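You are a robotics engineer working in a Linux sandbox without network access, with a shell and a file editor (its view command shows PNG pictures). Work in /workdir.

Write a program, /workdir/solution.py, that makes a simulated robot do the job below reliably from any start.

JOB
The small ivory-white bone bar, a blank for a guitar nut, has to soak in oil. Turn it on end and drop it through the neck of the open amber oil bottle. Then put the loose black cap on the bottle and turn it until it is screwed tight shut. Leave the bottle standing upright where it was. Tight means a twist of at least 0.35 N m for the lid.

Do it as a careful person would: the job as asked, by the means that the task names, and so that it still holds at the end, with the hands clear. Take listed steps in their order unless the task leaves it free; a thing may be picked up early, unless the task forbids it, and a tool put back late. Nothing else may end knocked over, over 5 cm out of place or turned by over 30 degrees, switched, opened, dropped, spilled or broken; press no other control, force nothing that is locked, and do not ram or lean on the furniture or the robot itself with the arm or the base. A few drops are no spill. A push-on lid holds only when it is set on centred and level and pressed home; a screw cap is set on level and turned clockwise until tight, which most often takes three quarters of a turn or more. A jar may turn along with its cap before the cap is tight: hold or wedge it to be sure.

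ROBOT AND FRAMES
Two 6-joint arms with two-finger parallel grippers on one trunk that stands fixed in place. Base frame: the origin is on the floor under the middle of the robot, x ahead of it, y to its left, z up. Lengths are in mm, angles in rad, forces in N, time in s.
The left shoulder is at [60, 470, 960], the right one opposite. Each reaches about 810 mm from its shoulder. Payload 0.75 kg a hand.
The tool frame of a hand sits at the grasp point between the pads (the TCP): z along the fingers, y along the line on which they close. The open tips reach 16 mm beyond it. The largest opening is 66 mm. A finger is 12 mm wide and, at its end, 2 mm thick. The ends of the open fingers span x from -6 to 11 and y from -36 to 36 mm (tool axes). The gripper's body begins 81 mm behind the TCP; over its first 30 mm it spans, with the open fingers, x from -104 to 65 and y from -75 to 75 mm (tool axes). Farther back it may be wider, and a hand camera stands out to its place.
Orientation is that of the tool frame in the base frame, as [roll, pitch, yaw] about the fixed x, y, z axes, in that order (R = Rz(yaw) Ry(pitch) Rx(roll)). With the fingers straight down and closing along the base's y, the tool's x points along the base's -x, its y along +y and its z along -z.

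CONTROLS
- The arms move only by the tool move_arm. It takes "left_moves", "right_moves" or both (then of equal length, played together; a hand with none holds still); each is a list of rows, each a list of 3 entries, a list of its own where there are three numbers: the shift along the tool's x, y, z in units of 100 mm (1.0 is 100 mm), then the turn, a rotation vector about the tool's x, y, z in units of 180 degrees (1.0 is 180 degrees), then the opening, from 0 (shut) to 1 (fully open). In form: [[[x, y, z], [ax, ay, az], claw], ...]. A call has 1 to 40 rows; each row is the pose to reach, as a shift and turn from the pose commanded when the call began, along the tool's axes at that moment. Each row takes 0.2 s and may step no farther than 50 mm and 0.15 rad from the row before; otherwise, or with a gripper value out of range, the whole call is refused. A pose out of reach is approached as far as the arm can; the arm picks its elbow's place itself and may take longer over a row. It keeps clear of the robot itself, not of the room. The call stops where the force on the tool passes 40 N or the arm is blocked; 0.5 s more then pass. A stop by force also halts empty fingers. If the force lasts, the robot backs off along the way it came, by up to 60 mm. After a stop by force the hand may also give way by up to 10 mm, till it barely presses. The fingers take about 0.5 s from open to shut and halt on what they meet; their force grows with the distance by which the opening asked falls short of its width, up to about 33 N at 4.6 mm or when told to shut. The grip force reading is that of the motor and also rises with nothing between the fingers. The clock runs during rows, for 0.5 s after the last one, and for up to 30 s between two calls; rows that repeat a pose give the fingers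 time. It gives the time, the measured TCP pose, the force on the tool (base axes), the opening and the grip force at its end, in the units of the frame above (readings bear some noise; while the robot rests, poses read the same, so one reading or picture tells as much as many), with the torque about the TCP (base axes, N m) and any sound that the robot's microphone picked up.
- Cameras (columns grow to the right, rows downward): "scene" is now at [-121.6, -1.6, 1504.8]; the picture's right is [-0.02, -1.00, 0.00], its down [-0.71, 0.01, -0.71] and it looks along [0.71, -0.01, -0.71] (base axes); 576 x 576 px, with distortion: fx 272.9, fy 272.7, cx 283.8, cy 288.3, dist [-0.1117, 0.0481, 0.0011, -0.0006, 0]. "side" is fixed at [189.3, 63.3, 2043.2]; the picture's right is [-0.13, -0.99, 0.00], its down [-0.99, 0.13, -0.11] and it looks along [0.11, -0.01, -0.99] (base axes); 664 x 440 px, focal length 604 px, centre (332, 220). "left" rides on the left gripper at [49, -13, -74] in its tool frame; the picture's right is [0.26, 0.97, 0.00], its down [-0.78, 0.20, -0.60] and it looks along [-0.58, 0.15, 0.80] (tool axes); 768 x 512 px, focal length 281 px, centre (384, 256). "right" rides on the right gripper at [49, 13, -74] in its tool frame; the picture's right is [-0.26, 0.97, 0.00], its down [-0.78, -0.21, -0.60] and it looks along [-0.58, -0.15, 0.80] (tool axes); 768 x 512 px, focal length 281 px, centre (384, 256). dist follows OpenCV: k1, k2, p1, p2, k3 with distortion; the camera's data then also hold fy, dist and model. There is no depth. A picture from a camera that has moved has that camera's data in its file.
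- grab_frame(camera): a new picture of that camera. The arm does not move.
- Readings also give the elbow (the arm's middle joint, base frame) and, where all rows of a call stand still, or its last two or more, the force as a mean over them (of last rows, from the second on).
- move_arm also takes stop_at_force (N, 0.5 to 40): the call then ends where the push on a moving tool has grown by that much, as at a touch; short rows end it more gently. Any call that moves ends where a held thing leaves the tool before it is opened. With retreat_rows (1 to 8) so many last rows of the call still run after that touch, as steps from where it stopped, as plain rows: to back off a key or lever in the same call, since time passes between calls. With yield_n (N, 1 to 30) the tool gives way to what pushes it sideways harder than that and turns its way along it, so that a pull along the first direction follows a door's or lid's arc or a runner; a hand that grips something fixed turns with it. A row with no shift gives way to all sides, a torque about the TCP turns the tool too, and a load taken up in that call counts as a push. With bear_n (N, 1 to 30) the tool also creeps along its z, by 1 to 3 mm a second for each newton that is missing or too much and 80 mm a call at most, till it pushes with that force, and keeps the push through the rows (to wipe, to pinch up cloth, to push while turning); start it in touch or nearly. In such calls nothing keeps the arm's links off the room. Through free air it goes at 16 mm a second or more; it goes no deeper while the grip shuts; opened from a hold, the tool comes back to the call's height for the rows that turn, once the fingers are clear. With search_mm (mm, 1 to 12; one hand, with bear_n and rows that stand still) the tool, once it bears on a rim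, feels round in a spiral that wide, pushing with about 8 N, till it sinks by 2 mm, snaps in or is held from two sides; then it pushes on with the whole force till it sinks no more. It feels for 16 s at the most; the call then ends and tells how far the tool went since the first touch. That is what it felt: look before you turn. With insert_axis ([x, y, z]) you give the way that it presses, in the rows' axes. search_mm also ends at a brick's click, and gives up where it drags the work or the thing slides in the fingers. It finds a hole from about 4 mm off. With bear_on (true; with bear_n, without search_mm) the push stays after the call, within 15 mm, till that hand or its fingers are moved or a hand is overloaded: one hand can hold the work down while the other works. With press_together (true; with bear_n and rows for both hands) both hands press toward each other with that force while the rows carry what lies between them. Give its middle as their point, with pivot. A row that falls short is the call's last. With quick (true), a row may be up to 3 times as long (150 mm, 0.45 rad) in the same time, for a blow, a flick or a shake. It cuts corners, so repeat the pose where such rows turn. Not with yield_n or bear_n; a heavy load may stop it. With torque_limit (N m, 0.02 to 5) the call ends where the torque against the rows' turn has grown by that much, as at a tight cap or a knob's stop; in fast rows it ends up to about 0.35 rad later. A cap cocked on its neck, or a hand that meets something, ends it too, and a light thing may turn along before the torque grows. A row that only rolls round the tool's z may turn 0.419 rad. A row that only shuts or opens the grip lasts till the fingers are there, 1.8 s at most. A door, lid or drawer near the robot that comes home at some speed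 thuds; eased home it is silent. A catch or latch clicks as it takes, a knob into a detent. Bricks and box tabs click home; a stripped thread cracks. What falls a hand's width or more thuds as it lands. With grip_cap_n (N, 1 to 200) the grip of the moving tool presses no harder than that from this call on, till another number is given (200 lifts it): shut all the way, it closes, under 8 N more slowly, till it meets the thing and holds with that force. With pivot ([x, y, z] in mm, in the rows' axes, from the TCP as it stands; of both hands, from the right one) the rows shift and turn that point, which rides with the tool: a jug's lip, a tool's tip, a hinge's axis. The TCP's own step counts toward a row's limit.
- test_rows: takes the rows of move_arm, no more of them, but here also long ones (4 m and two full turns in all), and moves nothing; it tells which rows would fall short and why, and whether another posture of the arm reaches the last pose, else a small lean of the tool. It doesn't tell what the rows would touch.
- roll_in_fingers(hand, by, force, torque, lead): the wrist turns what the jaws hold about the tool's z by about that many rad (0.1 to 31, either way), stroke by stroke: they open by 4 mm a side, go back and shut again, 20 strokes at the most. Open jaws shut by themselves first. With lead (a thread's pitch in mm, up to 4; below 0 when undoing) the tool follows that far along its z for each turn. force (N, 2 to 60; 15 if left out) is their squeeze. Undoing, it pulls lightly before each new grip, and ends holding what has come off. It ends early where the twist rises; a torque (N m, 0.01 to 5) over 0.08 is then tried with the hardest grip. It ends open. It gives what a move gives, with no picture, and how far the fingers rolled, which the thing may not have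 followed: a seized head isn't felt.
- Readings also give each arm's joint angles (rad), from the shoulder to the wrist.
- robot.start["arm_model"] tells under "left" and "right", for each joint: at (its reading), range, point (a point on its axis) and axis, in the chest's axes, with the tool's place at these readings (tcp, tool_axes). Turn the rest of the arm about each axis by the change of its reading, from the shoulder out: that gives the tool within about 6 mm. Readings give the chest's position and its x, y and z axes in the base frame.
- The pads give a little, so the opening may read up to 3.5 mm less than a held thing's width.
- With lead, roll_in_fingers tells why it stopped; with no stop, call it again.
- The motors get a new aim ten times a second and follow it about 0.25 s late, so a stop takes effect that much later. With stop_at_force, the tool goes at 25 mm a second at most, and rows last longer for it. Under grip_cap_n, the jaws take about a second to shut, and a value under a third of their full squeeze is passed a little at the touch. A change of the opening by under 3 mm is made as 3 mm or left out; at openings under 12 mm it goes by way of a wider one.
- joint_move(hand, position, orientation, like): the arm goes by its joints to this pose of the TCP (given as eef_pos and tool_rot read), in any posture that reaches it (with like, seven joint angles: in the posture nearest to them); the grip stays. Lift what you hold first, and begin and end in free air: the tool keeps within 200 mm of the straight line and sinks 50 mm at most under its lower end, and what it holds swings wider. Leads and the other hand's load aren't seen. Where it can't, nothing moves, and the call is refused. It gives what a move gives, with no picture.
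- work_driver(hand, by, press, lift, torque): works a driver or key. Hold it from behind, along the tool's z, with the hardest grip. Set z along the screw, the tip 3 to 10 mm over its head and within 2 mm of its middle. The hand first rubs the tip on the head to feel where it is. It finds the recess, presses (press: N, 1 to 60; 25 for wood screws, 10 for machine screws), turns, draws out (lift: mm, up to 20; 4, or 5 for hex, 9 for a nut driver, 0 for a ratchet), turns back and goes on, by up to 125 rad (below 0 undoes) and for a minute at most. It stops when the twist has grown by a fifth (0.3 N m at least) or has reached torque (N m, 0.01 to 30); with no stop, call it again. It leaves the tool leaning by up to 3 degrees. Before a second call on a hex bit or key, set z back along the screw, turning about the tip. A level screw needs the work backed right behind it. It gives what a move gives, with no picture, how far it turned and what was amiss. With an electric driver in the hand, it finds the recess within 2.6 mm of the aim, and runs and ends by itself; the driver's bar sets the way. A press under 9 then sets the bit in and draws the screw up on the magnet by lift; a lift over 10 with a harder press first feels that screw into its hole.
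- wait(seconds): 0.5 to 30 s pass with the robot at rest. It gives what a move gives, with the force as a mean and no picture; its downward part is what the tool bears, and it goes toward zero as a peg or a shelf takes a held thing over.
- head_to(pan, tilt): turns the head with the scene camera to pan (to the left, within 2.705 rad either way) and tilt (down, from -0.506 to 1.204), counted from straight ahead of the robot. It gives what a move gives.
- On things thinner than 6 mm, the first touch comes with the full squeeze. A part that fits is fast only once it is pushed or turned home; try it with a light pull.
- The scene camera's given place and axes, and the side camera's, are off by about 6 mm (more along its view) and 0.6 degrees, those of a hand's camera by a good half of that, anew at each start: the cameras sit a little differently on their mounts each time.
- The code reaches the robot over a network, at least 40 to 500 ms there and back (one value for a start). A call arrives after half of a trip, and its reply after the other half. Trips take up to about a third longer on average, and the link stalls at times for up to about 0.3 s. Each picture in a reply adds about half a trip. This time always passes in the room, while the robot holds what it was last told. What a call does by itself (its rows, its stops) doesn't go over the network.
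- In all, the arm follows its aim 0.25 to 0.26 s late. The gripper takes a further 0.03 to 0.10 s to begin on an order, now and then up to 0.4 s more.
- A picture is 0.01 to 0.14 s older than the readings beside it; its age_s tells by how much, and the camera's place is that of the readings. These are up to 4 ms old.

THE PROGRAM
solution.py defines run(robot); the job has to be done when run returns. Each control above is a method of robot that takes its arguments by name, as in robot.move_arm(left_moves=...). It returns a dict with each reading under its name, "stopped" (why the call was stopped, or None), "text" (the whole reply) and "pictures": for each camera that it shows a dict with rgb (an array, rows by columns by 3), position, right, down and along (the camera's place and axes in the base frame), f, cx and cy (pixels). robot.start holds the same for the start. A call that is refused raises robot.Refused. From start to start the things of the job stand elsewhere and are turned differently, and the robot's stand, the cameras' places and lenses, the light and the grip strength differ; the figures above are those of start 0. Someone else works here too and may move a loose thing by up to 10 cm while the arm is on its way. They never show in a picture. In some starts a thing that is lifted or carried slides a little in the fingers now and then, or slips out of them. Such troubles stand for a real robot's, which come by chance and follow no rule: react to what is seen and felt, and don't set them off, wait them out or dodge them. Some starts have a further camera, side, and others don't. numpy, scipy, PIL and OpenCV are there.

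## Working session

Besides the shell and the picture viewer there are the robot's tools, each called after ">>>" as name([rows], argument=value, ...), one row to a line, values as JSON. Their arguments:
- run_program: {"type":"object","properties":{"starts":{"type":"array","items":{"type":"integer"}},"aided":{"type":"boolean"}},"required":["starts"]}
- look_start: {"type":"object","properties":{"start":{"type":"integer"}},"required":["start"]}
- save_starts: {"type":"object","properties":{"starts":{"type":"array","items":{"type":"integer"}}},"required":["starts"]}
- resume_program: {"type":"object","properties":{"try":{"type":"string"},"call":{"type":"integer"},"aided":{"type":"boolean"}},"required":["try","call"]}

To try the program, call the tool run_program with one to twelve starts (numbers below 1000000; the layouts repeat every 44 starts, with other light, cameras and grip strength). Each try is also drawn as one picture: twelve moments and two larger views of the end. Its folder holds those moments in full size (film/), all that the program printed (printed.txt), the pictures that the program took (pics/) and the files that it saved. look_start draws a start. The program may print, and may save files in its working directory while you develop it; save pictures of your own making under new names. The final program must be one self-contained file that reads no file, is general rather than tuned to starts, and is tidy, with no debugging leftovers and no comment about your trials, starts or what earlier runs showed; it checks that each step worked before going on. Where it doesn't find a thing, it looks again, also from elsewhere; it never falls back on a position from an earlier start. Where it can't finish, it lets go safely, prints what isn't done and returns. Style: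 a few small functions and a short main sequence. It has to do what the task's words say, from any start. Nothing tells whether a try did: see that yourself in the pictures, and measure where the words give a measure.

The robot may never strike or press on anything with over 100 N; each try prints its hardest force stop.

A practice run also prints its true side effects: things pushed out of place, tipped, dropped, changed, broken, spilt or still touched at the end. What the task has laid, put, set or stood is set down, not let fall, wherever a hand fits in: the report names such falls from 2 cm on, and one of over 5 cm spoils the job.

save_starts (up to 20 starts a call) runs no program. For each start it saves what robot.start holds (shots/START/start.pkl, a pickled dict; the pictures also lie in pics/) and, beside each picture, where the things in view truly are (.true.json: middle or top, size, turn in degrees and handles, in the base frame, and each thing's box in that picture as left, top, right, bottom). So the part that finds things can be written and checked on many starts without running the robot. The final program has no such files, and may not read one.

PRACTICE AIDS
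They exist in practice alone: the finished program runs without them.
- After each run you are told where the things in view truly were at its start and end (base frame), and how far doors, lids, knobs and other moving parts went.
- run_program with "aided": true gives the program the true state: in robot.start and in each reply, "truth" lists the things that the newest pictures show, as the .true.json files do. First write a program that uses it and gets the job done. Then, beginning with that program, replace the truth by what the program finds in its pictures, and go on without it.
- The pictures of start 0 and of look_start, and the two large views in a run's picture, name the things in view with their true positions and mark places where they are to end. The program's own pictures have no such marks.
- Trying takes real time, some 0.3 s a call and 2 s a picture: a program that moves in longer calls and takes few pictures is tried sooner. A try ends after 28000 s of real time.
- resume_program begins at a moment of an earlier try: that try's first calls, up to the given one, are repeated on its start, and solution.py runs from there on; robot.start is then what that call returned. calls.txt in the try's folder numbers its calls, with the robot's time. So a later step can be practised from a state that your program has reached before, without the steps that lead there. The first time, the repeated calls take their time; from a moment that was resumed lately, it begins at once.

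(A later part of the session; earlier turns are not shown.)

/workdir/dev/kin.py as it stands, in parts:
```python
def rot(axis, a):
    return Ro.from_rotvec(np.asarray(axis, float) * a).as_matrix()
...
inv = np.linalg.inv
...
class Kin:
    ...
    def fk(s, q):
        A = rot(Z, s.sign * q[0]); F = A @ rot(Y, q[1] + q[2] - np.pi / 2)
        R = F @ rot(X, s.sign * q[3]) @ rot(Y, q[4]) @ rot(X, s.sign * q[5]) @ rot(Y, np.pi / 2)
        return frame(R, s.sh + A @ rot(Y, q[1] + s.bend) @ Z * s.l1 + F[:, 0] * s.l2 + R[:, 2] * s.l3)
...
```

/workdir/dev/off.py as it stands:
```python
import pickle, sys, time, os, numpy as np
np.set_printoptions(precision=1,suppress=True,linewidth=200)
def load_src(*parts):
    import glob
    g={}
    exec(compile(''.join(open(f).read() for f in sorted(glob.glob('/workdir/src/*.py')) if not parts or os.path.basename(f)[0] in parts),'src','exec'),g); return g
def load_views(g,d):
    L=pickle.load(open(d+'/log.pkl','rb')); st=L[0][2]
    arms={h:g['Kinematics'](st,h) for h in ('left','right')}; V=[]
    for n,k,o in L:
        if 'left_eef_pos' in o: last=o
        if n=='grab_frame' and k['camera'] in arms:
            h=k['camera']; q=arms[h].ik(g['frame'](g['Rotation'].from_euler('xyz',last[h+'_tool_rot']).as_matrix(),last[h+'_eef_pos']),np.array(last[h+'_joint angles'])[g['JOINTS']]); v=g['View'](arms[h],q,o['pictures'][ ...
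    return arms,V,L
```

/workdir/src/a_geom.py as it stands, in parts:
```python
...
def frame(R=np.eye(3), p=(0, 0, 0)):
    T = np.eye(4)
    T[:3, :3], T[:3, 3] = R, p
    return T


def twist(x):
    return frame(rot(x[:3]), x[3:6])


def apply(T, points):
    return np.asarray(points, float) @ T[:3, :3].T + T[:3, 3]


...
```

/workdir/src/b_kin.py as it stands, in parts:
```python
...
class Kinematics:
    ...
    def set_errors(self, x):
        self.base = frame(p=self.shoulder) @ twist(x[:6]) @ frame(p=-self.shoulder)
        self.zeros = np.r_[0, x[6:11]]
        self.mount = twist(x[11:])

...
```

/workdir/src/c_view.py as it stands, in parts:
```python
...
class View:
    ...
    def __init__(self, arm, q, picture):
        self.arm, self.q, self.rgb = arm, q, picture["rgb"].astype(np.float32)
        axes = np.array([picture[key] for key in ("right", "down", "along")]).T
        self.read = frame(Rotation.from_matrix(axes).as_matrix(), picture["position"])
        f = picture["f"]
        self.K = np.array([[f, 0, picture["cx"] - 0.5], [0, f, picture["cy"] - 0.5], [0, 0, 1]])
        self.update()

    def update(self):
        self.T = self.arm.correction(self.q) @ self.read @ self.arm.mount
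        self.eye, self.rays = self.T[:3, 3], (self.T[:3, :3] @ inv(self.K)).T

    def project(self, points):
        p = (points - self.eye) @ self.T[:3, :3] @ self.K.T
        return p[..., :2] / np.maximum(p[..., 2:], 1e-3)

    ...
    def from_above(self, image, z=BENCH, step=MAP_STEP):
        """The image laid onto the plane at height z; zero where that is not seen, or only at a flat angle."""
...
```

```bash
cd /workdir; cat > t3.py <<'E'
import sys; sys.path.insert(0,'dev')
from off import *
g=load_src('a','b','c'); inv=np.linalg.inv
np.set_printoptions(precision=2)
for h in ('left','right'):
  out=[]
  for s in range(44):
    st=pickle.load(open(f'shots/{s}/start.pkl','rb')); a=g['Kinematics'](st,h)
    T=g['frame'](g['Rotation'].from_euler('xyz',st[h+'_tool_rot']).as_matrix(),st[h+'_eef_pos'])
    q=np.array(st[h+'_joint angles'])[g['JOINTS']]
    out.append(np.r_[g['apply'](inv(T),st['pictures'][h]['position']),g['apply'](inv(a.fk(q)),st['pictures'][h]['position']),st['pictures'][h]['f'],a.shoulder,st[h+'_gripper_width']])
  out=np.array(out); print(h,out.mean(0),out.std(0),sep='\n')
arms,V,L=load_views(g,'runs/007_start12')
for v in V:
    q=np.array(v.last[v.arm.name+'_joint angles'])[g['JOINTS']]
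    print(v.arm.name,(inv(v.arm.fk(v.q))@v.read)[:3,3],(inv(v.arm.fk(q))@v.read)[:3,3],v.last[v.arm.name+'_gripper_width'])
E
python3 t3.py
```

```text
left
[ 48.58 -12.83 -74.9   48.56 -12.88 -74.91 280.8   60.02 469.99 959.98  65.97]
[0.59 0.44 0.42 0.56 0.46 0.43 0.   0.1  0.11 0.1  0.07]
right
[  48.52   12.94  -73.41   48.45   12.98  -73.35  280.8    60.02 -470.01  959.98   65.97]
[0.58 0.47 0.17 0.59 0.46 0.25 0.   0.1  0.11 0.1  0.07]
left [ 48.86 -12.1  -75.3 ] [ 48.7  -12.45 -75.17] 65.9
left [ 48.61 -12.26 -74.78] [ 48.33 -12.76 -75.04] 65.9
left [ 49.19 -12.79 -74.87] [ 49.37 -12.83 -75.11] 65.9
left [ 47.82 -13.58 -75.35] [ 48.55 -13.69 -75.41] 65.9
left [ 48.01 -12.96 -75.23] [ 48.57 -13.1  -75.67] 65.9
left [ 48.56 -13.35 -75.21] [ 48.79 -13.43 -74.9 ] 65.9
left [ 49.4  -13.96 -74.84] [ 49.22 -13.9  -74.77] 65.9
left [ 49.15 -13.6  -74.59] [ 49.35 -13.44 -74.52] 65.9
left [ 48.83 -13.25 -75.32] [ 49.49 -13.71 -75.7 ] 65.9
left [ 49.15 -13.54 -74.88] [ 49.1  -13.64 -74.8 ] 65.9
left [ 49.47 -13.86 -74.57] [ 49.67 -13.45 -74.34] 65.9
right [ 47.94  12.42 -73.17] [ 48.31  12.37 -73.62] 65.9
right [ 48.39  12.57 -73.11] [ 48.45  12.83 -72.67] 65.9
right [ 49.45  12.98 -72.9 ] [ 49.55  13.05 -73.32] 65.9
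right [ 48.17  13.07 -73.13] [ 47.67  13.24 -73.58] 65.9
right [ 48.03  13.6  -73.4 ] [ 47.97  13.61 -73.75] 65.9
right [ 48.71  13.51 -73.51] [ 48.49  13.3  -73.05] 65.9
right [ 48.48  13.52 -73.25] [ 48.63  13.2  -73.48] 65.9
right [ 48.59  13.19 -73.22] [ 48.44  13.08 -72.81] 65.9
right [ 47.87  13.1  -73.39] [ 48.31  13.29 -73.85] 65.9
right [ 48.29  13.7  -72.97] [ 47.65  13.66 -72.99] 65.9
right [ 48.04  13.42 -73.04] [ 47.8   13.99 -73.03] 65.9
```

```bash
cd /workdir; sed -i 's/^ERROR_SIZES = .*/ERROR_SIZES = np.r_[0.7 * DEG, 0.7 * DEG, 2 * DEG, 1, 1, 2, [3 * DEG] * 5, [0.4 * DEG] * 3, 3, 3, 5]/' src/c_view.py
cat >> dev/off.py <<'E'
def calibrated(g,d):
    arms,V,L=load_views(g,d)
    if not os.path.exists(d+'/cal.npy'):
        g['calibrate'](list(arms.values()),V); np.save(d+'/cal.npy',g['calibrate'].x.reshape(2,-1))
    for a,x in zip(arms.values(),np.load(d+'/cal.npy')): a.set_errors(x)
    for v in V: v.update()
    return arms,V,L
def truth(start):
    import json,glob
    out={}
    for f in glob.glob(f'/workdir/shots/{start%44}/pics/*.true.json'):
        for t in json.load(open(f))['things']: out[t['name']]=t
    return {k:np.r_[out[n]['centre'],out[n]['yaw']] for k,n in (('bar','bone nut blank'),('bottle','fretboard oil bottle'),('cap','lid'))}
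def sheet(ims,cols,path):
    import cv2
    ims=list(ims); ims+=[ims[0]*0]*(-len(ims)%cols)
    cv2.imwrite(path,np.vstack([np.hstack(ims[i:i+cols]) for i in range(0,len(ims),cols)]).clip(0,255).astype(np.uint8)[...,::-1])
def crop(v,p,r,size=160):
    import cv2
    c=v.project(np.array(p,float)); k=r*281/max(1,(p-v.eye)@v.T[:3,2])*2/size
    return cv2.warpAffine(v.rgb,np.array([[k,0,c[0]-k*size/2],[0,k,c[1]-k*size/2]]),(size,size),flags=cv2.WARP_INVERSE_MAP|cv2.INTER_CUBIC)
E
cat > t3.py <<'E'
import sys; sys.path.insert(0,'dev')
from off import *
g=load_src('a','b','c')
ims=[]
for d,s in (('007',0),('007',12),('007',20),('007',24),('005',5),('005',7)):
    arms,V,L=calibrated(g,f'runs/{d}_start{s}'); p=truth(s)['bar'][:3]
    ok=[v for v in V if (lambda c:40<c[0]<730 and 30<c[1]<(200 if abs(c[0]-384)>90 else 400))(v.project(p))]
    ok.sort(key=lambda v:np.linalg.norm(v.eye-p))
    r=[crop(v,p,55) for v in ok[:9]]; ims+=r+[r[0]*0]*(9-len(r))
sheet(ims,9,'pics/m.png')
E
python3 t3.py
```

```text
Traceback (most recent call last):
  File "/workdir/t3.py", line 6, in <module>
    arms,V,L=calibrated(g,f'runs/{d}_start{s}'); p=truth(s)['bar'][:3]
                                                   ~~~~~^^^
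  File "/workdir/dev/off.py", line 27, in truth
    return {k:np.r_[out[n]['centre'],out[n]['yaw']] for k,n in (('bar','bone nut blank'),('bottle','fretboard oil bottle'),('cap','lid'))}
                    ~~~^^^
KeyError: 'lid'
```

View /workdir/pics/m.png

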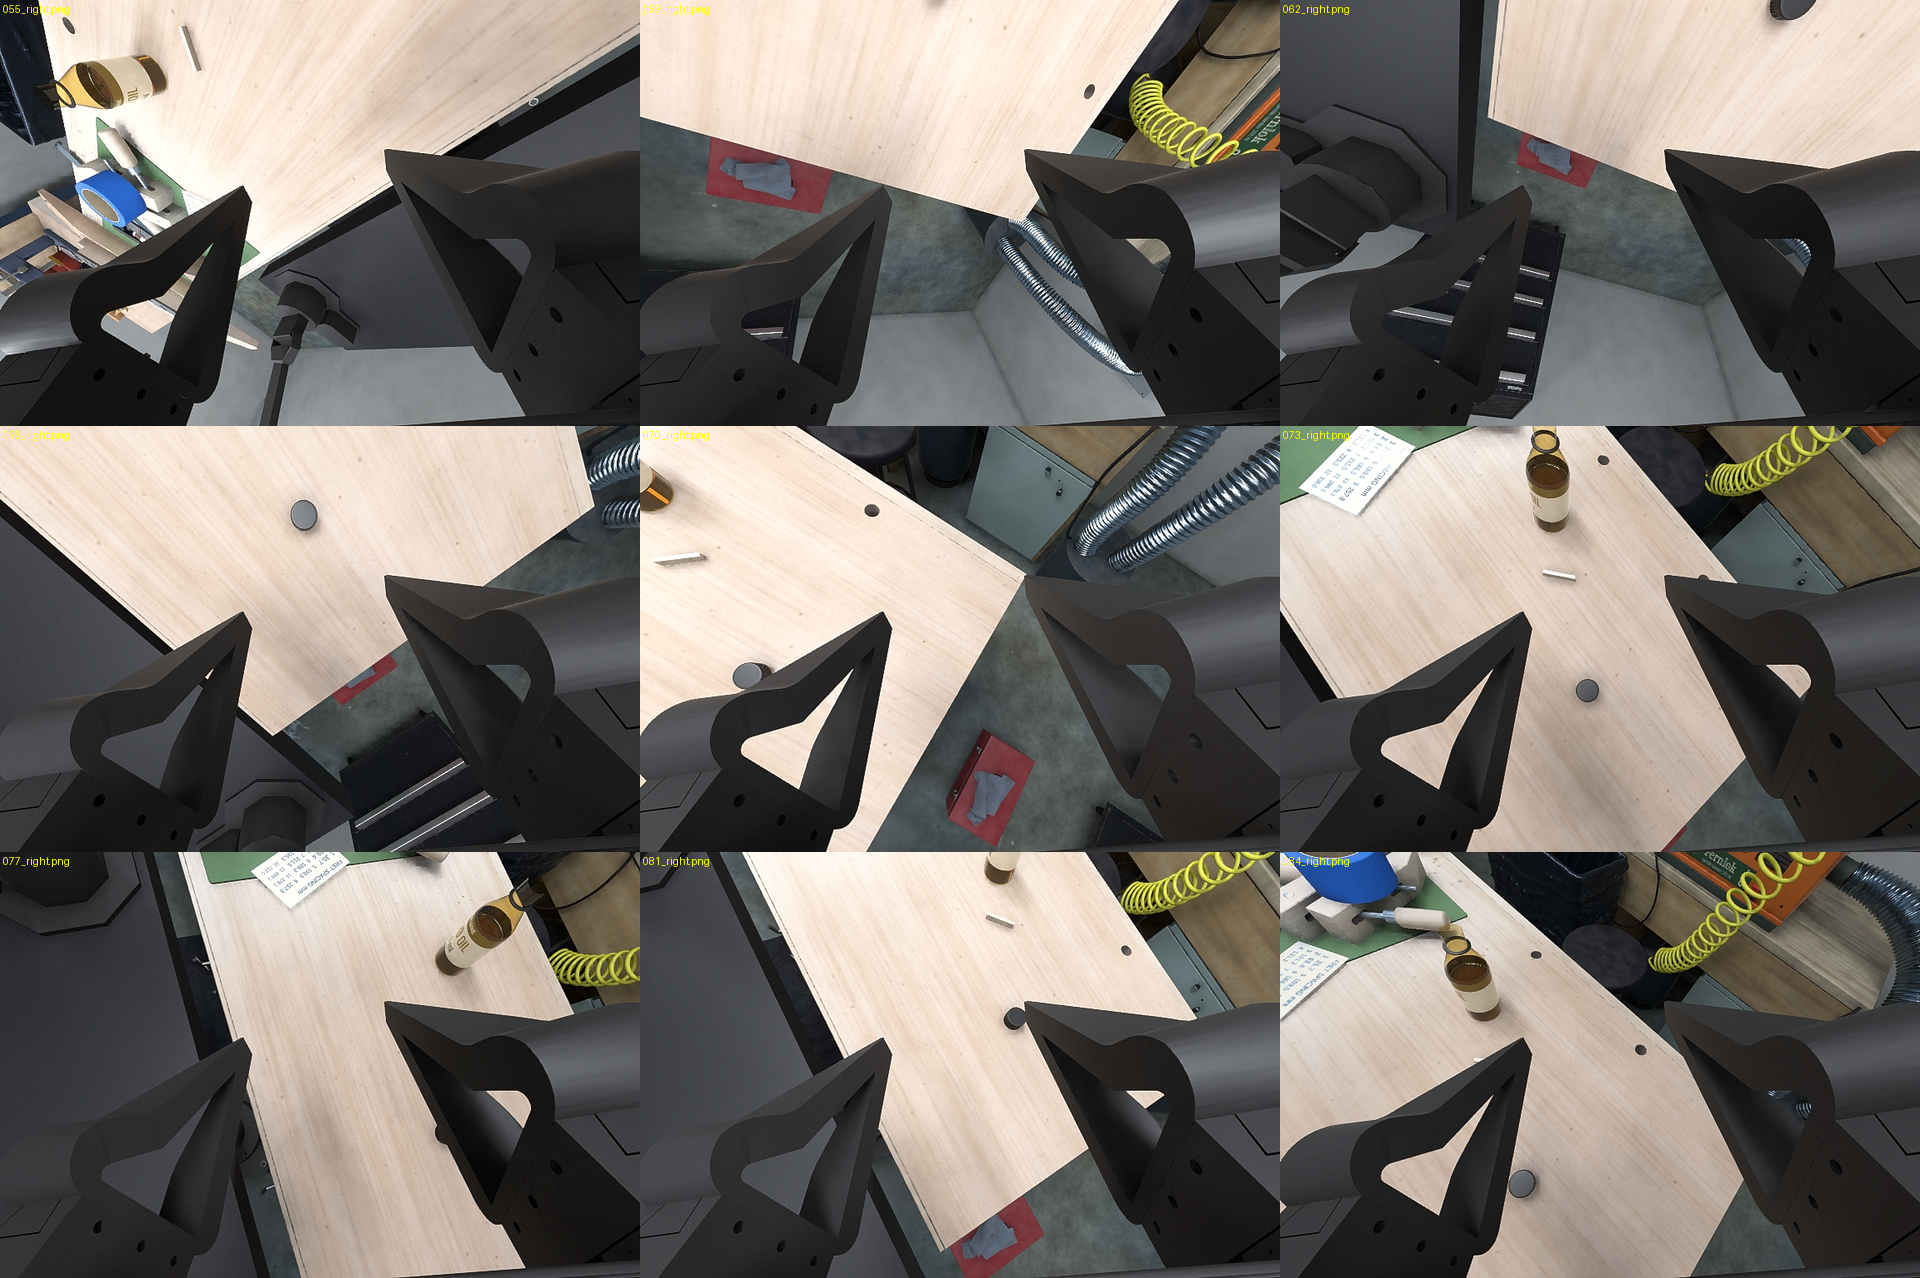

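```bash
cd /workdir; sed -i "s/('cap','lid'))}/('cap','lid')) if n in out}/" dev/off.py; rm pics/m.png; python3 t3.py
```

```text
(no output)
```

View /workdir/pics/m.png

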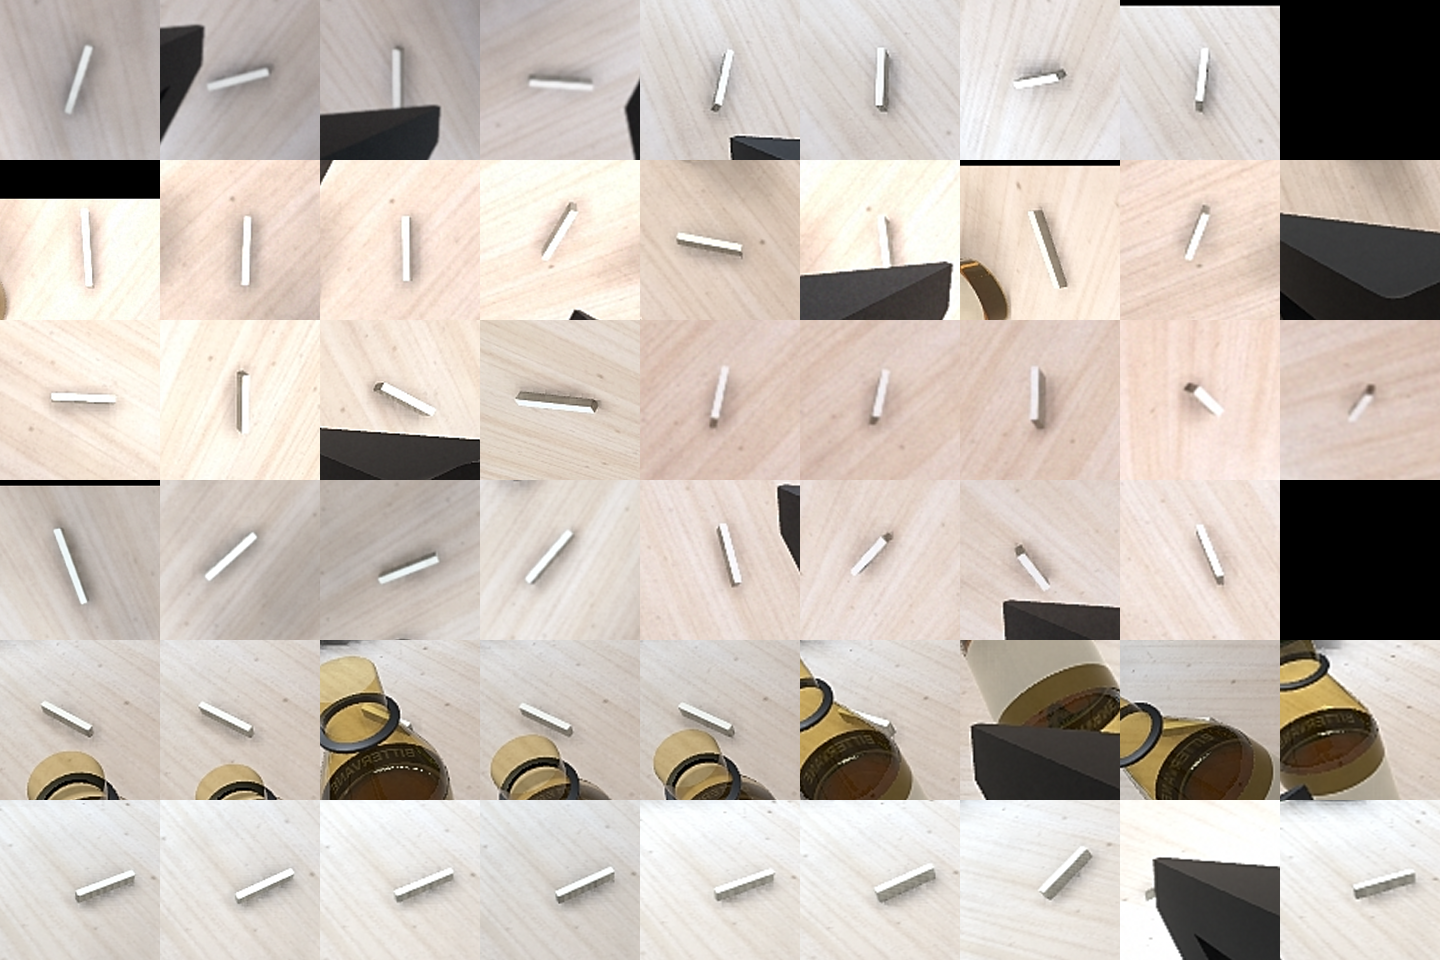

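```bash
cd /workdir; cat > t3.py <<'E'
import sys; sys.path.insert(0,'dev')
from off import *
import cv2,json,glob
g=load_src('a','b','c')
rows=[]
for s in range(44):
    t=truth(s); rows.append(f"{s}:"+' '.join(','.join('%d'%v for v in (t[k][[0,1,3]] if k=='bar' else t[k][:2])) if k in t else '?' for k in ('cap','bottle','bar')))
print(' | '.join(rows))
ims=[]
for s in (12,20):
    arms,V,L=calibrated(g,f'runs/007_start{s}')
    S=np.array([v.from_above(v.rgb*(230/np.percentile(v.rgb.mean(2),92)),step=1.6) for v in V]); b=S.mean(3)
    i=np.argsort(b,0)[-2]; m=np.take_along_axis(S,i[None,...,None],0)[0]
    m=np.ascontiguousarray(m.transpose(1,0,2)[::-1,::-1])
    for y in range(-400,500,100): cv2.putText(m,str(y),(int(599-(y+480)/1.6)-10,355),0,.4,(255,0,0))
    for x in range(300,800,100): cv2.putText(m,str(x),(0,int(359-(x-210)/1.6)),0,.4,(255,0,0))
    ims.append(m)
sheet(ims,2,'pics/m.png')
names={}
for f in glob.glob('shots/12/pics/*.true.json')+glob.glob('shots/0/pics/*.true.json')+glob.glob('shots/20/pics/*.true.json'):
    for t in json.load(open(f))['things']: names[f.split('/')[1],t['name']]=(t['centre'],t['size'])
for k,v in names.items():
    if k[1] not in ('lid','bone nut blank','fretboard oil bottle'): print(k,v)
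E
python3 t3.py
```

```text
0:? 305,75 461,176,-125 | 1:? 473,5 386,63,-40 | 2:? 495,11 331,130,-42 | 3:? 456,73 419,168,-73 | 4:? 461,90 652,117,-45 | 5:? 484,33 550,148,-80 | 6:? 308,41 375,2,179 | 7:? 394,-5 555,92,-12 | 8:? 413,139 301,-27,-36 | 9:? 297,-45 458,213,128 | 10:? 580,-119 587,156,127 | 11:? 506,101 302,86,-152 | 12:460,-70 567,154 523,75,-46 | 13:460,-20 615,119 563,198,2 | 14:? 485,22 424,163,-126 | 15:460,-20 642,188 363,142,77 | 16:? 420,52 482,61,122 | 17:? 628,132 528,-48,41 | 18:460,-170 542,-112 337,78,179 | 19:? 518,33 388,227,107 | 20:540,-80 382,-132 596,-218,119 | 21:? 519,7 371,44,109 | 22:? 372,-5 430,121,-5 | 23:? 540,28 561,105,56 | 24:460,80 610,127 398,127,81 | 25:? 499,-65 417,115,-104 | 26:? 490,-25 300,-31,-179 | 27:? 518,82 641,193,-47 | 28:? 342,-188 413,-260,3 | 29:? 573,64 504,44,90 | 30:? 302,78 317,197,163 | 31:? 359,-17 445,125,101 | 32:? 525,143 442,121,104 | 33:? 400,-102 426,157,-35 | 34:? 486,96 316,197,-19 | 35:460,-170 348,-167 294,74,62 | 36:? 402,79 536,132,179 | 37:460,-20 619,154 376,258,22 | 38:? 396,99 372,177,103 | 39:? 434,58 607,115,84 | 40:540,-80 345,-57 397,-167,85 | 41:? 555,131 558,71,153 | 42:? 535,131 623,150,-31 | 43:? 294,8 356,83,-128Traceback (most recent call last):
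  File "/workdir/t3.py", line 21, in <module>
    for t in json.load(open(f))['things']: names[f.split('/')[1],t['name']]=(t['centre'],t['size'])
                                                                                         ~^^^^^^^^
KeyError: 'size'
```

View /workdir/pics/m.png

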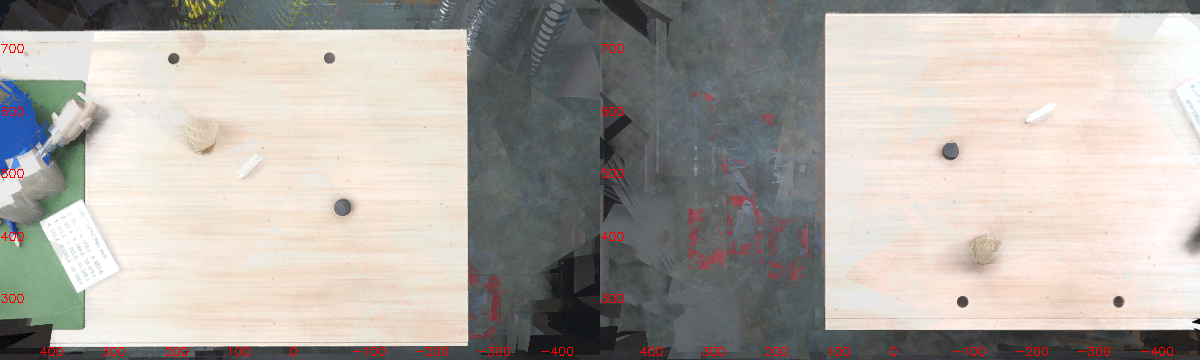

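```bash
cd /workdir; cat > src/d_see.py <<'E'


# ---------------------------------------------------------------- things

def cylinder(radius, low, high):
    return np.array([(radius * np.cos(a), radius * np.sin(a), z) for a in np.arange(32) * np.pi / 16 for z in (low, high)])


def box(*spans):
    return np.array(list(itertools.product(*spans)), float)


def outline(view, corners):
    """Points round the silhouette of a convex shape, and their outward directions in the picture."""
    pixels = view.project(corners).astype(np.float32)
    ring = cv2.convexHull(pixels, returnPoints=False).ravel()
    ring = np.r_[ring, ring[0]]
    sides = np.diff(pixels[ring], axis=0)
    way = np.r_[0, np.cumsum(norm(sides, axis=1))]
    at = (np.arange(80) + 0.5) / 80 * way[-1]
    along = sides[np.searchsorted(way, at) - 1]
    points = np.array([np.interp(at, way, c) for c in corners[ring].T]).T
    return points, along[:, ::-1] * [1, -1] / norm(along, axis=1, keepdims=True)


def contrast(view, parts, poses, gap):
    """For each pose, how well the parts' outlines lie on edges of the picture: 0 to 1."""
    scores = []
    for corners, step in parts:
        points, out = outline(view, apply(poses[0], corners))
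        moves = poses @ inv(poses[0])
        pixels = view.project(points @ moves[:, :3, :3].transpose(0, 2, 1) + moves[:, None, :3, 3])
        inner, outer = (map_coordinates(view.level, (pixels + side * gap * out).T[::-1], order=1, cval=np.nan)
                        for side in (-1, 1))
        scores.append(np.tanh(np.nan_to_num(inner - outer) / step).mean(0))
    return np.mean(scores, 0)


def settle(views, parts, pose, freedoms):
    """Searches ever finer along the freedoms (twists in the thing's frame) for the pose that fits the views best."""
    steps = np.array(list(itertools.product((0, -1, 1, -2, 2, -3, 3), repeat=len(freedoms)))) @ freedoms
    for scale, gap in ((3, 4), (1, 2), (0.4, 1.2), (0.15, 1)):
        poses = pose @ np.array([twist(step * scale) for step in steps])
        scores = np.array([contrast(view, parts, poses, gap) for view in views])
        best = scores.sum(0).argmax()
        pose = poses[best]
    return pose, scores[:, best]
E
sed -i 's/^        self.update()$/        self.level = np.log(cv2.GaussianBlur(self.rgb[..., 1:].mean(2), (0, 0), 0.7) + 20)\n        self.update()/' src/c_view.py
cat > t3.py <<'E'
import sys; sys.path.insert(0,'dev')
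from off import *
import cv2
g=load_src('a','b','c','d'); globals().update({k:v for k,v in g.items() if k[0]!='_'})
arms,V,L=calibrated(g,'runs/005_start5')
P=frame(p=(484,33,900)); parts=[(cylinder(24,0,85),-.5)]
F=np.eye(6)[3:5]
for i in range(3): P,sc=settle(V,parts,P,F); print(P[:3,3],sc.mean())
best=[]
for z in np.arange(104,118,1.):
  for r in (12.5,13,13.5,14,14.5,15):
    best.append((round(np.mean([contrast(v,[(cylinder(r,z-1,z+1),-.5)],P[None],1) for v in V]),3),z,r))
print(sorted(best)[-4:])
ims=[]
el=[np.degrees(np.arctan2(v.eye[2]-1000,norm(v.eye[:2]-P[:2,3]))) for v in V]
ok=[i for i in np.argsort(el) if (lambda c:(c>20).all() and (c<[740,400]).all())(V[i].project(P[:3,3]+np.array([[0,0,128],[0,0,70]])))]
for i in ok[:3]+ok[-2:]:
    v=V[i]; d=P[:3,3]-v.eye; u=np.cross(d,Z); u/=norm(u); print(i,el[i],norm(d))
    a,z=np.meshgrid(np.arange(-30,30,.2),np.arange(140,-5,-.2)); px=v.project(P[:3,3]+a[...,None]*u+z[...,None]*Z).astype(np.float32)
    im=cv2.remap(v.rgb,px,None,cv2.INTER_CUBIC).clip(0,255).astype(np.uint8)
    for zz in range(0,140,10): cv2.line(im,(0,(140-zz)*5),(25,(140-zz)*5),(255,0,0)); cv2.putText(im,str(zz),(0,(140-zz)*5-2),0,.4,(255,0,0))
    for aa in (-24,-14,-10,10,14,24): im[::6,(aa+30)*5]=(0,0,255)
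    ims.append(im)
sheet(ims,5,'pics/m.png')
E
python3 t3.py
```

```text
[481.9  43.7 900. ] 0.23870078
[481.1  42.3 900. ] 0.23043764
[482.   43.8 900. ] 0.23953046
[(np.float32(0.265), np.float64(109.0), 12.5), (np.float32(0.269), np.float64(109.0), 13), (np.float32(0.276), np.float64(110.0), 12.5), (np.float32(0.278), np.float64(110.0), 13)]
20 3.180994130128184 255.5105845801712
19 13.204545994355675 272.3713193752346
21 20.329508607542614 299.5695045281696
32 60.973243143837074 242.61237795929642
31 62.390021855147566 256.82552484072636
```

View /workdir/pics/m.png

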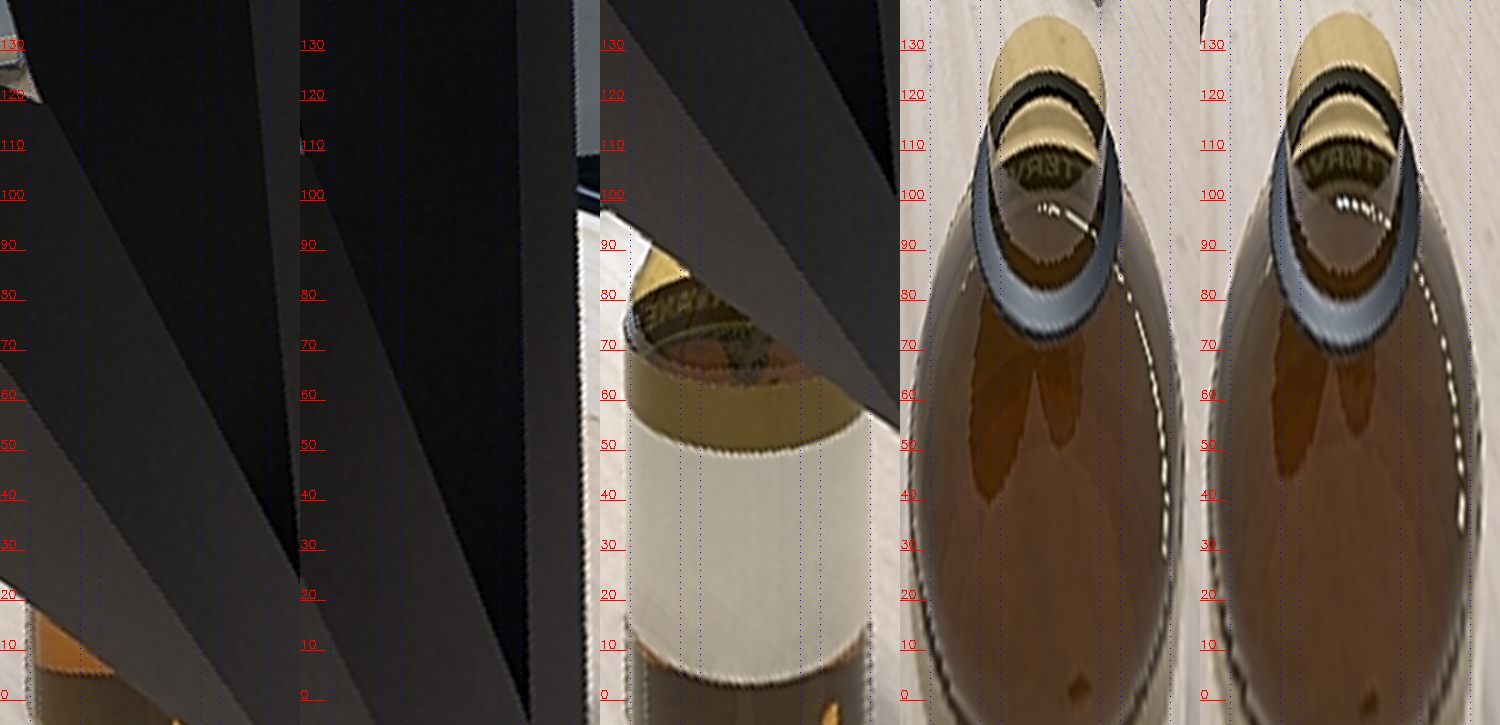

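```bash
cd /workdir; cat > t3.py <<'E'
import sys; sys.path.insert(0,'dev')
from off import *
import cv2
from scipy.optimize import minimize
g=load_src('a','b','c','d'); globals().update({k:v for k,v in g.items() if k[0]!='_'})
ims=[]
for d,s,p0 in (('005',5,(482,43)),('007',24,None),('007',12,None)):
  arms,V,L=calibrated(g,f'runs/{d}_start{s}')
  p0=p0 or truth(s)['bottle'][:2]
  V=[v for v in V if (lambda c:(c>10).all() and (c<[750,330]).all())(v.project(np.r_[p0,900]+np.array([[0,0,128],[0,0,70]])))]
  def parts(x): return [(np.r_[cylinder(x[2],0,x[3]),cylinder(11,x[4],x[4])],-1),(cylinder(x[5],x[6],x[7]),-1),(cylinder(x[8],112,x[9]),-1)]
  x=np.r_[p0,24,76,104,13,108,111,10.5,128]
  for gap in (3,1.5,1,1):
    f=lambda x:-np.mean([contrast(v,parts(x),frame(p=(x[0],x[1],900))[None],gap) for v in V])
    x=minimize(f,x,method='Nelder-Mead',options=dict(initial_simplex=np.r_[[x],x+np.eye(10)*gap*.7],maxfev=350)).x
  print(s,x,f(x))
  P=frame(p=(x[0],x[1],900))
  V.sort(key=lambda v:-contrast(v,parts(x)[:2],P[None],1)[0]/norm(v.eye-P[:3,3]-100*Z))
  for v in V[:4]:
    big=cv2.resize(v.rgb,None,fx=5,fy=5,interpolation=cv2.INTER_CUBIC)
    for c,_ in parts(x):
        for u in (v.project(outline(v,apply(P,c))[0])+.5)*5-.5: cv2.circle(big,tuple(u.round().astype(int).tolist()),1,(255,0,0),-1)
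    c=(v.project(P[:3,3]+95*Z)+.5)*5; k=50*281*5/((P[:3,3]+95*Z-v.eye)@v.T[:3,2])*2/360
    ims.append(cv2.warpAffine(big,np.array([[k,0,c[0]-k*180],[0,k,c[1]-k*180]]),(360,360),flags=cv2.WARP_INVERSE_MAP|cv2.INTER_LINEAR))
sheet(ims,4,'pics/m.png')
E
time python3 t3.py
```

```text
5 [481.2  41.3  22.8  78.6 104.8  12.3 108.6 111.7  12.5 126.1] -0.19399983
24 [617.7 130.6  23.1  79.   86.1  13.9  92.8 111.5   6.8 135.1] -0.1347857
12 [559.4 155.6  23.1  83.1 107.1  14.2 110.3 110.8   9.1 128.7] -0.15054709
real	1m7.993s
user	1m7.364s
sys	0m1.221s
```

View /workdir/pics/m.png

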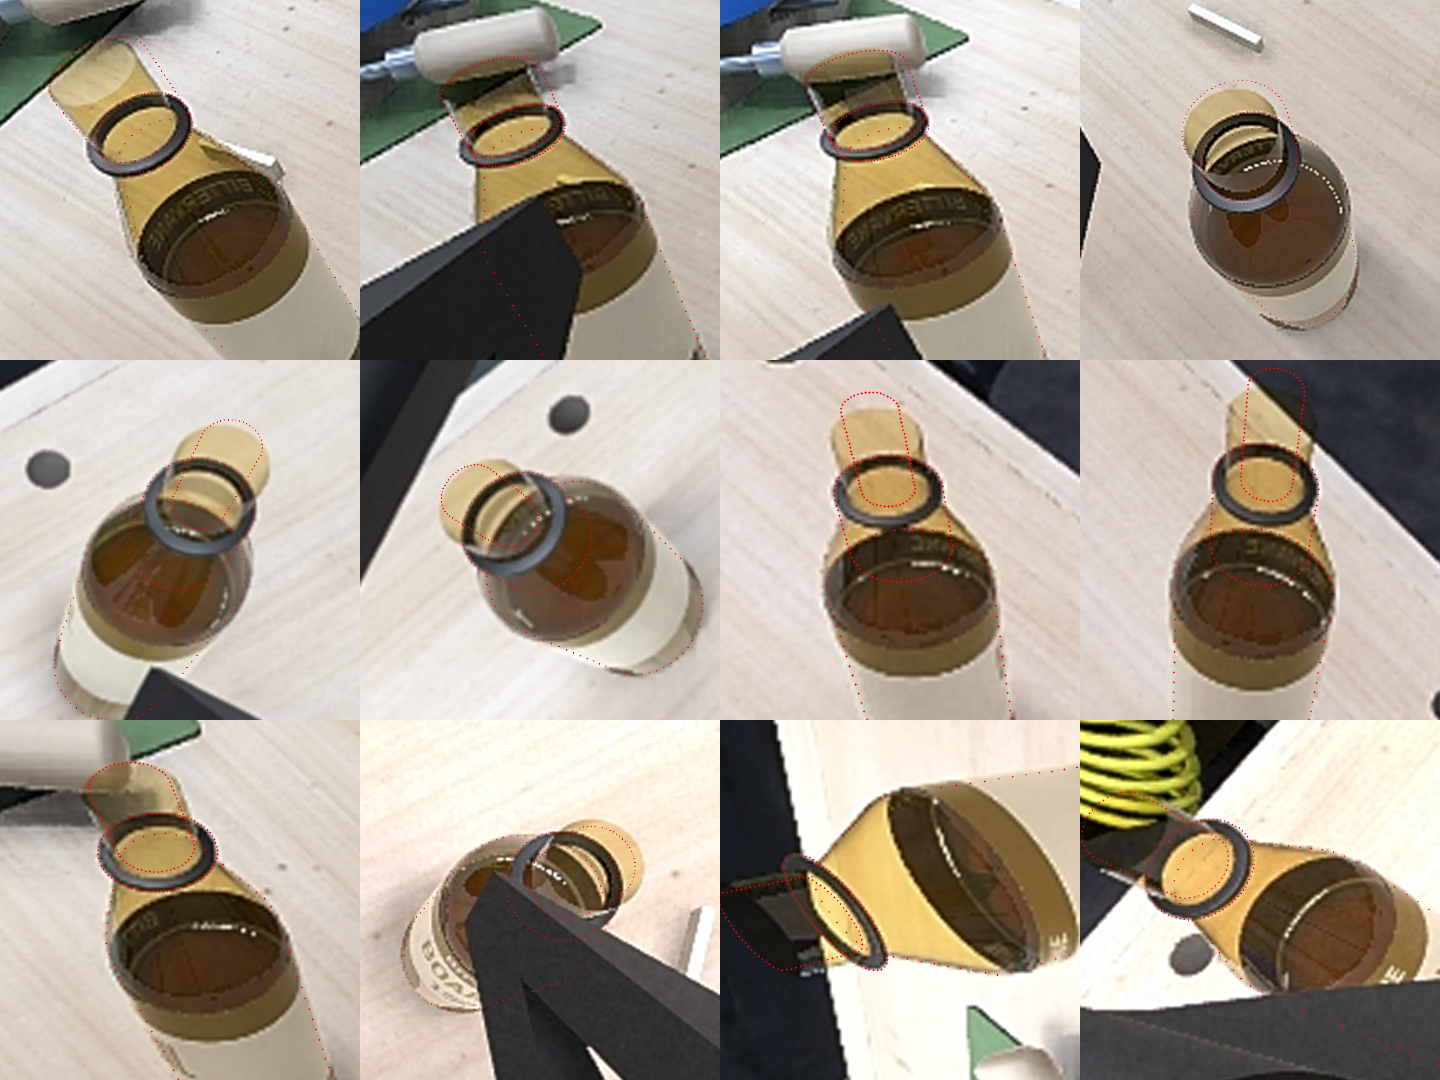

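```bash
cd /workdir; cat > dev/t_cal.py <<'E'
from off import *
g=load_src('a','b','c','d'); globals().update({k:v for k,v in g.items() if k[0]!='_'})
import functools
for d in sys.argv[1:]:
    arms,V,L=load_views(g,d); t=time.time(); s=int(d.split('start')[1])
    g['grain_features']=functools.cache(g['grain_features'])
    for sg in (1,8):
        g['ERROR_SIZES'][3:6]=sg
        n=g['calibrate'](list(arms.values()),V); x=g['calibrate'].x.reshape(2,-1)
        print(d,sg,sum(n),'med %.4f'%g['calibrate'].med)
        for e in x: print('  base',np.degrees(e[:3]).round(2),e[3:6],'zeros',np.degrees(e[6:11]),'mount',np.degrees(e[11:14]),e[14:])
        T=truth(s); 
        P=frame(p=np.r_[T['cap'][:2],900]) if 'cap' in T else frame(p=(460,-20,900))
        Q=frame(rot(Z,T['bar'][3]*DEG),np.r_[T['bar'][:2],900])
        for name,P,parts,F in (('cap',P,[(cylinder(14,0,16),-.5)],np.eye(6)[3:5]),('bar',Q,[(box((-22,22),(-2.5,2.5),(9,9)),.1)],np.diag([1,1,.04,1,1,1])[2:5])):
            P1=settle(V,parts,settle(V,parts,P,F)[0],F)[0]; print('   ',name,P1[:2,3]-P[:2,3],end='')
        print()
        for a in arms.values(): a.set_errors(np.zeros(17))
        for v in V: v.update()
E
(python3 dev/t_cal.py runs/007_start0 runs/007_start12 > /tmp/a &  python3 dev/t_cal.py  runs/007_start20 runs/007_start24 >/tmp/b; wait); cat /tmp/a /tmp/b | cut -c1-190
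```

```text
runs/007_start0 1 18444 med 0.2897
  base [ 0.1 -0.4 -0.6] [-0.  -0.7  0.8] zeros [ 0.   0.9 -1.4 -1.9  0.6] mount [-0.1 -0.2 -0.1] [ 0.5 -0.  -0.5]
  base [-0.1  0.1  0.2] [0.  0.7 0.2] zeros [ 0.2 -0.8 -1.3  1.4  0. ] mount [-0.1 -0.1 -0.2] [ 1.3  2.2 -1. ]
    cap [ 1.7 18.4]    bar [ 0.9 -0.9]
runs/007_start0 8 18438 med 0.2897
  base [ 0.1 -0.4 -0.5] [-0.3 -0.7  1.1] zeros [ 0.   0.9 -1.4 -2.   0.6] mount [-0.1 -0.2 -0.1] [ 0.5 -0.  -0.5]
  base [-0.1  0.1  0.2] [0.3 0.7 0.2] zeros [ 0.2 -0.8 -1.3  1.4  0. ] mount [-0.1 -0.1 -0.2] [ 1.3  2.2 -0.9]
    cap [ 1.7 18.6]    bar [ 0.7 -0.7]
runs/007_start12 1 13640 med 0.3105
  base [ 0.2  1.1 -0.5] [ 0.  -1.8 -0.8] zeros [-1.1  0.2 -2.   2.6  3.2] mount [-0.1 -0.5 -0.3] [-2.8 -1.3  0.1]
  base [-0.3  0.3  1.2] [-0.   1.8  1.3] zeros [-0.3  0.  -2.9  2.1 -1.8] mount [-0.1  0.4  0. ] [ 1.5 -0.1 -8.1]
    cap [-7.2  1.2]    bar [-7.8  1.2]
runs/007_start12 8 13626 med 0.3107
  base [ 0.2  1.1 -0.6] [ 0.6 -1.9 -1.8] zeros [-1.2  0.1 -2.   2.7  3.2] mount [-0.1 -0.5 -0.3] [-2.8 -1.2 -0. ]
  base [-0.3  0.3  1.1] [-0.6  1.9  1.7] zeros [-0.2  0.  -2.9  2.1 -1.7] mount [-0.1  0.4  0. ] [ 1.5 -0.1 -8. ]
    cap [-7.4  0.8]    bar [-7.7  0.7]
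runs/007_start20 1 11162 med 0.2830
  base [-0.1 -0.4  0.1] [ 0.  -0.5 -1.7] zeros [ 0.6 -0.4  0.3 -0.   2.3] mount [-0.3  0.3  0.2] [ 1.7  2.6 -8.7]
  base [-0.2  0.2  0.5] [-0.   0.5  0.7] zeros [-0.1 -0.1 -1.8 -0.6 -1.3] mount [-0.2  0.2  0.1] [-2.1  3.4 -7.5]
    cap [ 2.  -1.4]    bar [ 2.2 -1.4]
runs/007_start20 8 11186 med 0.2818
  base [-0.1 -0.4  0.1] [ 0.5 -0.6 -3.9] zeros [ 0.6 -0.7  0.3  0.2  2.3] mount [-0.3  0.3  0.2] [ 1.7  2.7 -9. ]
  base [-0.2  0.2  0.5] [-0.6  0.6  0.9] zeros [-0.1 -0.1 -1.8 -0.6 -1.3] mount [-0.2  0.2  0.1] [-2.1  3.4 -7.5]
    cap [ 1.9 -1.6]    bar [ 1.9 -1.6]
runs/007_start24 1 17152 med 0.2916
  base [ 0.  -0.1  0.7] [ 0.  -1.1 -0.1] zeros [ 0.2 -0.2  0.6 -0.7 -2.4] mount [ 0.   0.1 -0.1] [-1.2  1.   2.1]
  base [ 0.1 -0.   1.1] [-0.   1.1  1.6] zeros [ 0.5 -0.5 -2.4 -2.9  1.1] mount [-0.1 -0.  -0.2] [4.2 1.3 2.6]
    cap [7.5 2. ]    bar [7.2 1.6]
runs/007_start24 8 17176 med 0.2914
  base [ 0.  -0.1  0.6] [ 1.5 -1.1 -0.2] zeros [ 0.2 -0.2  0.6 -0.7 -2.4] mount [ 0.   0.1 -0.1] [-1.2  1.   2.1]
  base [ 0.  -0.   0.9] [-1.4  1.1  2.5] zeros [ 0.5 -0.3 -2.4 -3.   1.1] mount [-0.1 -0.  -0.2] [4.2 1.3 2.7]
    cap [7.8 0.8]    bar [7.6 0.7]
```

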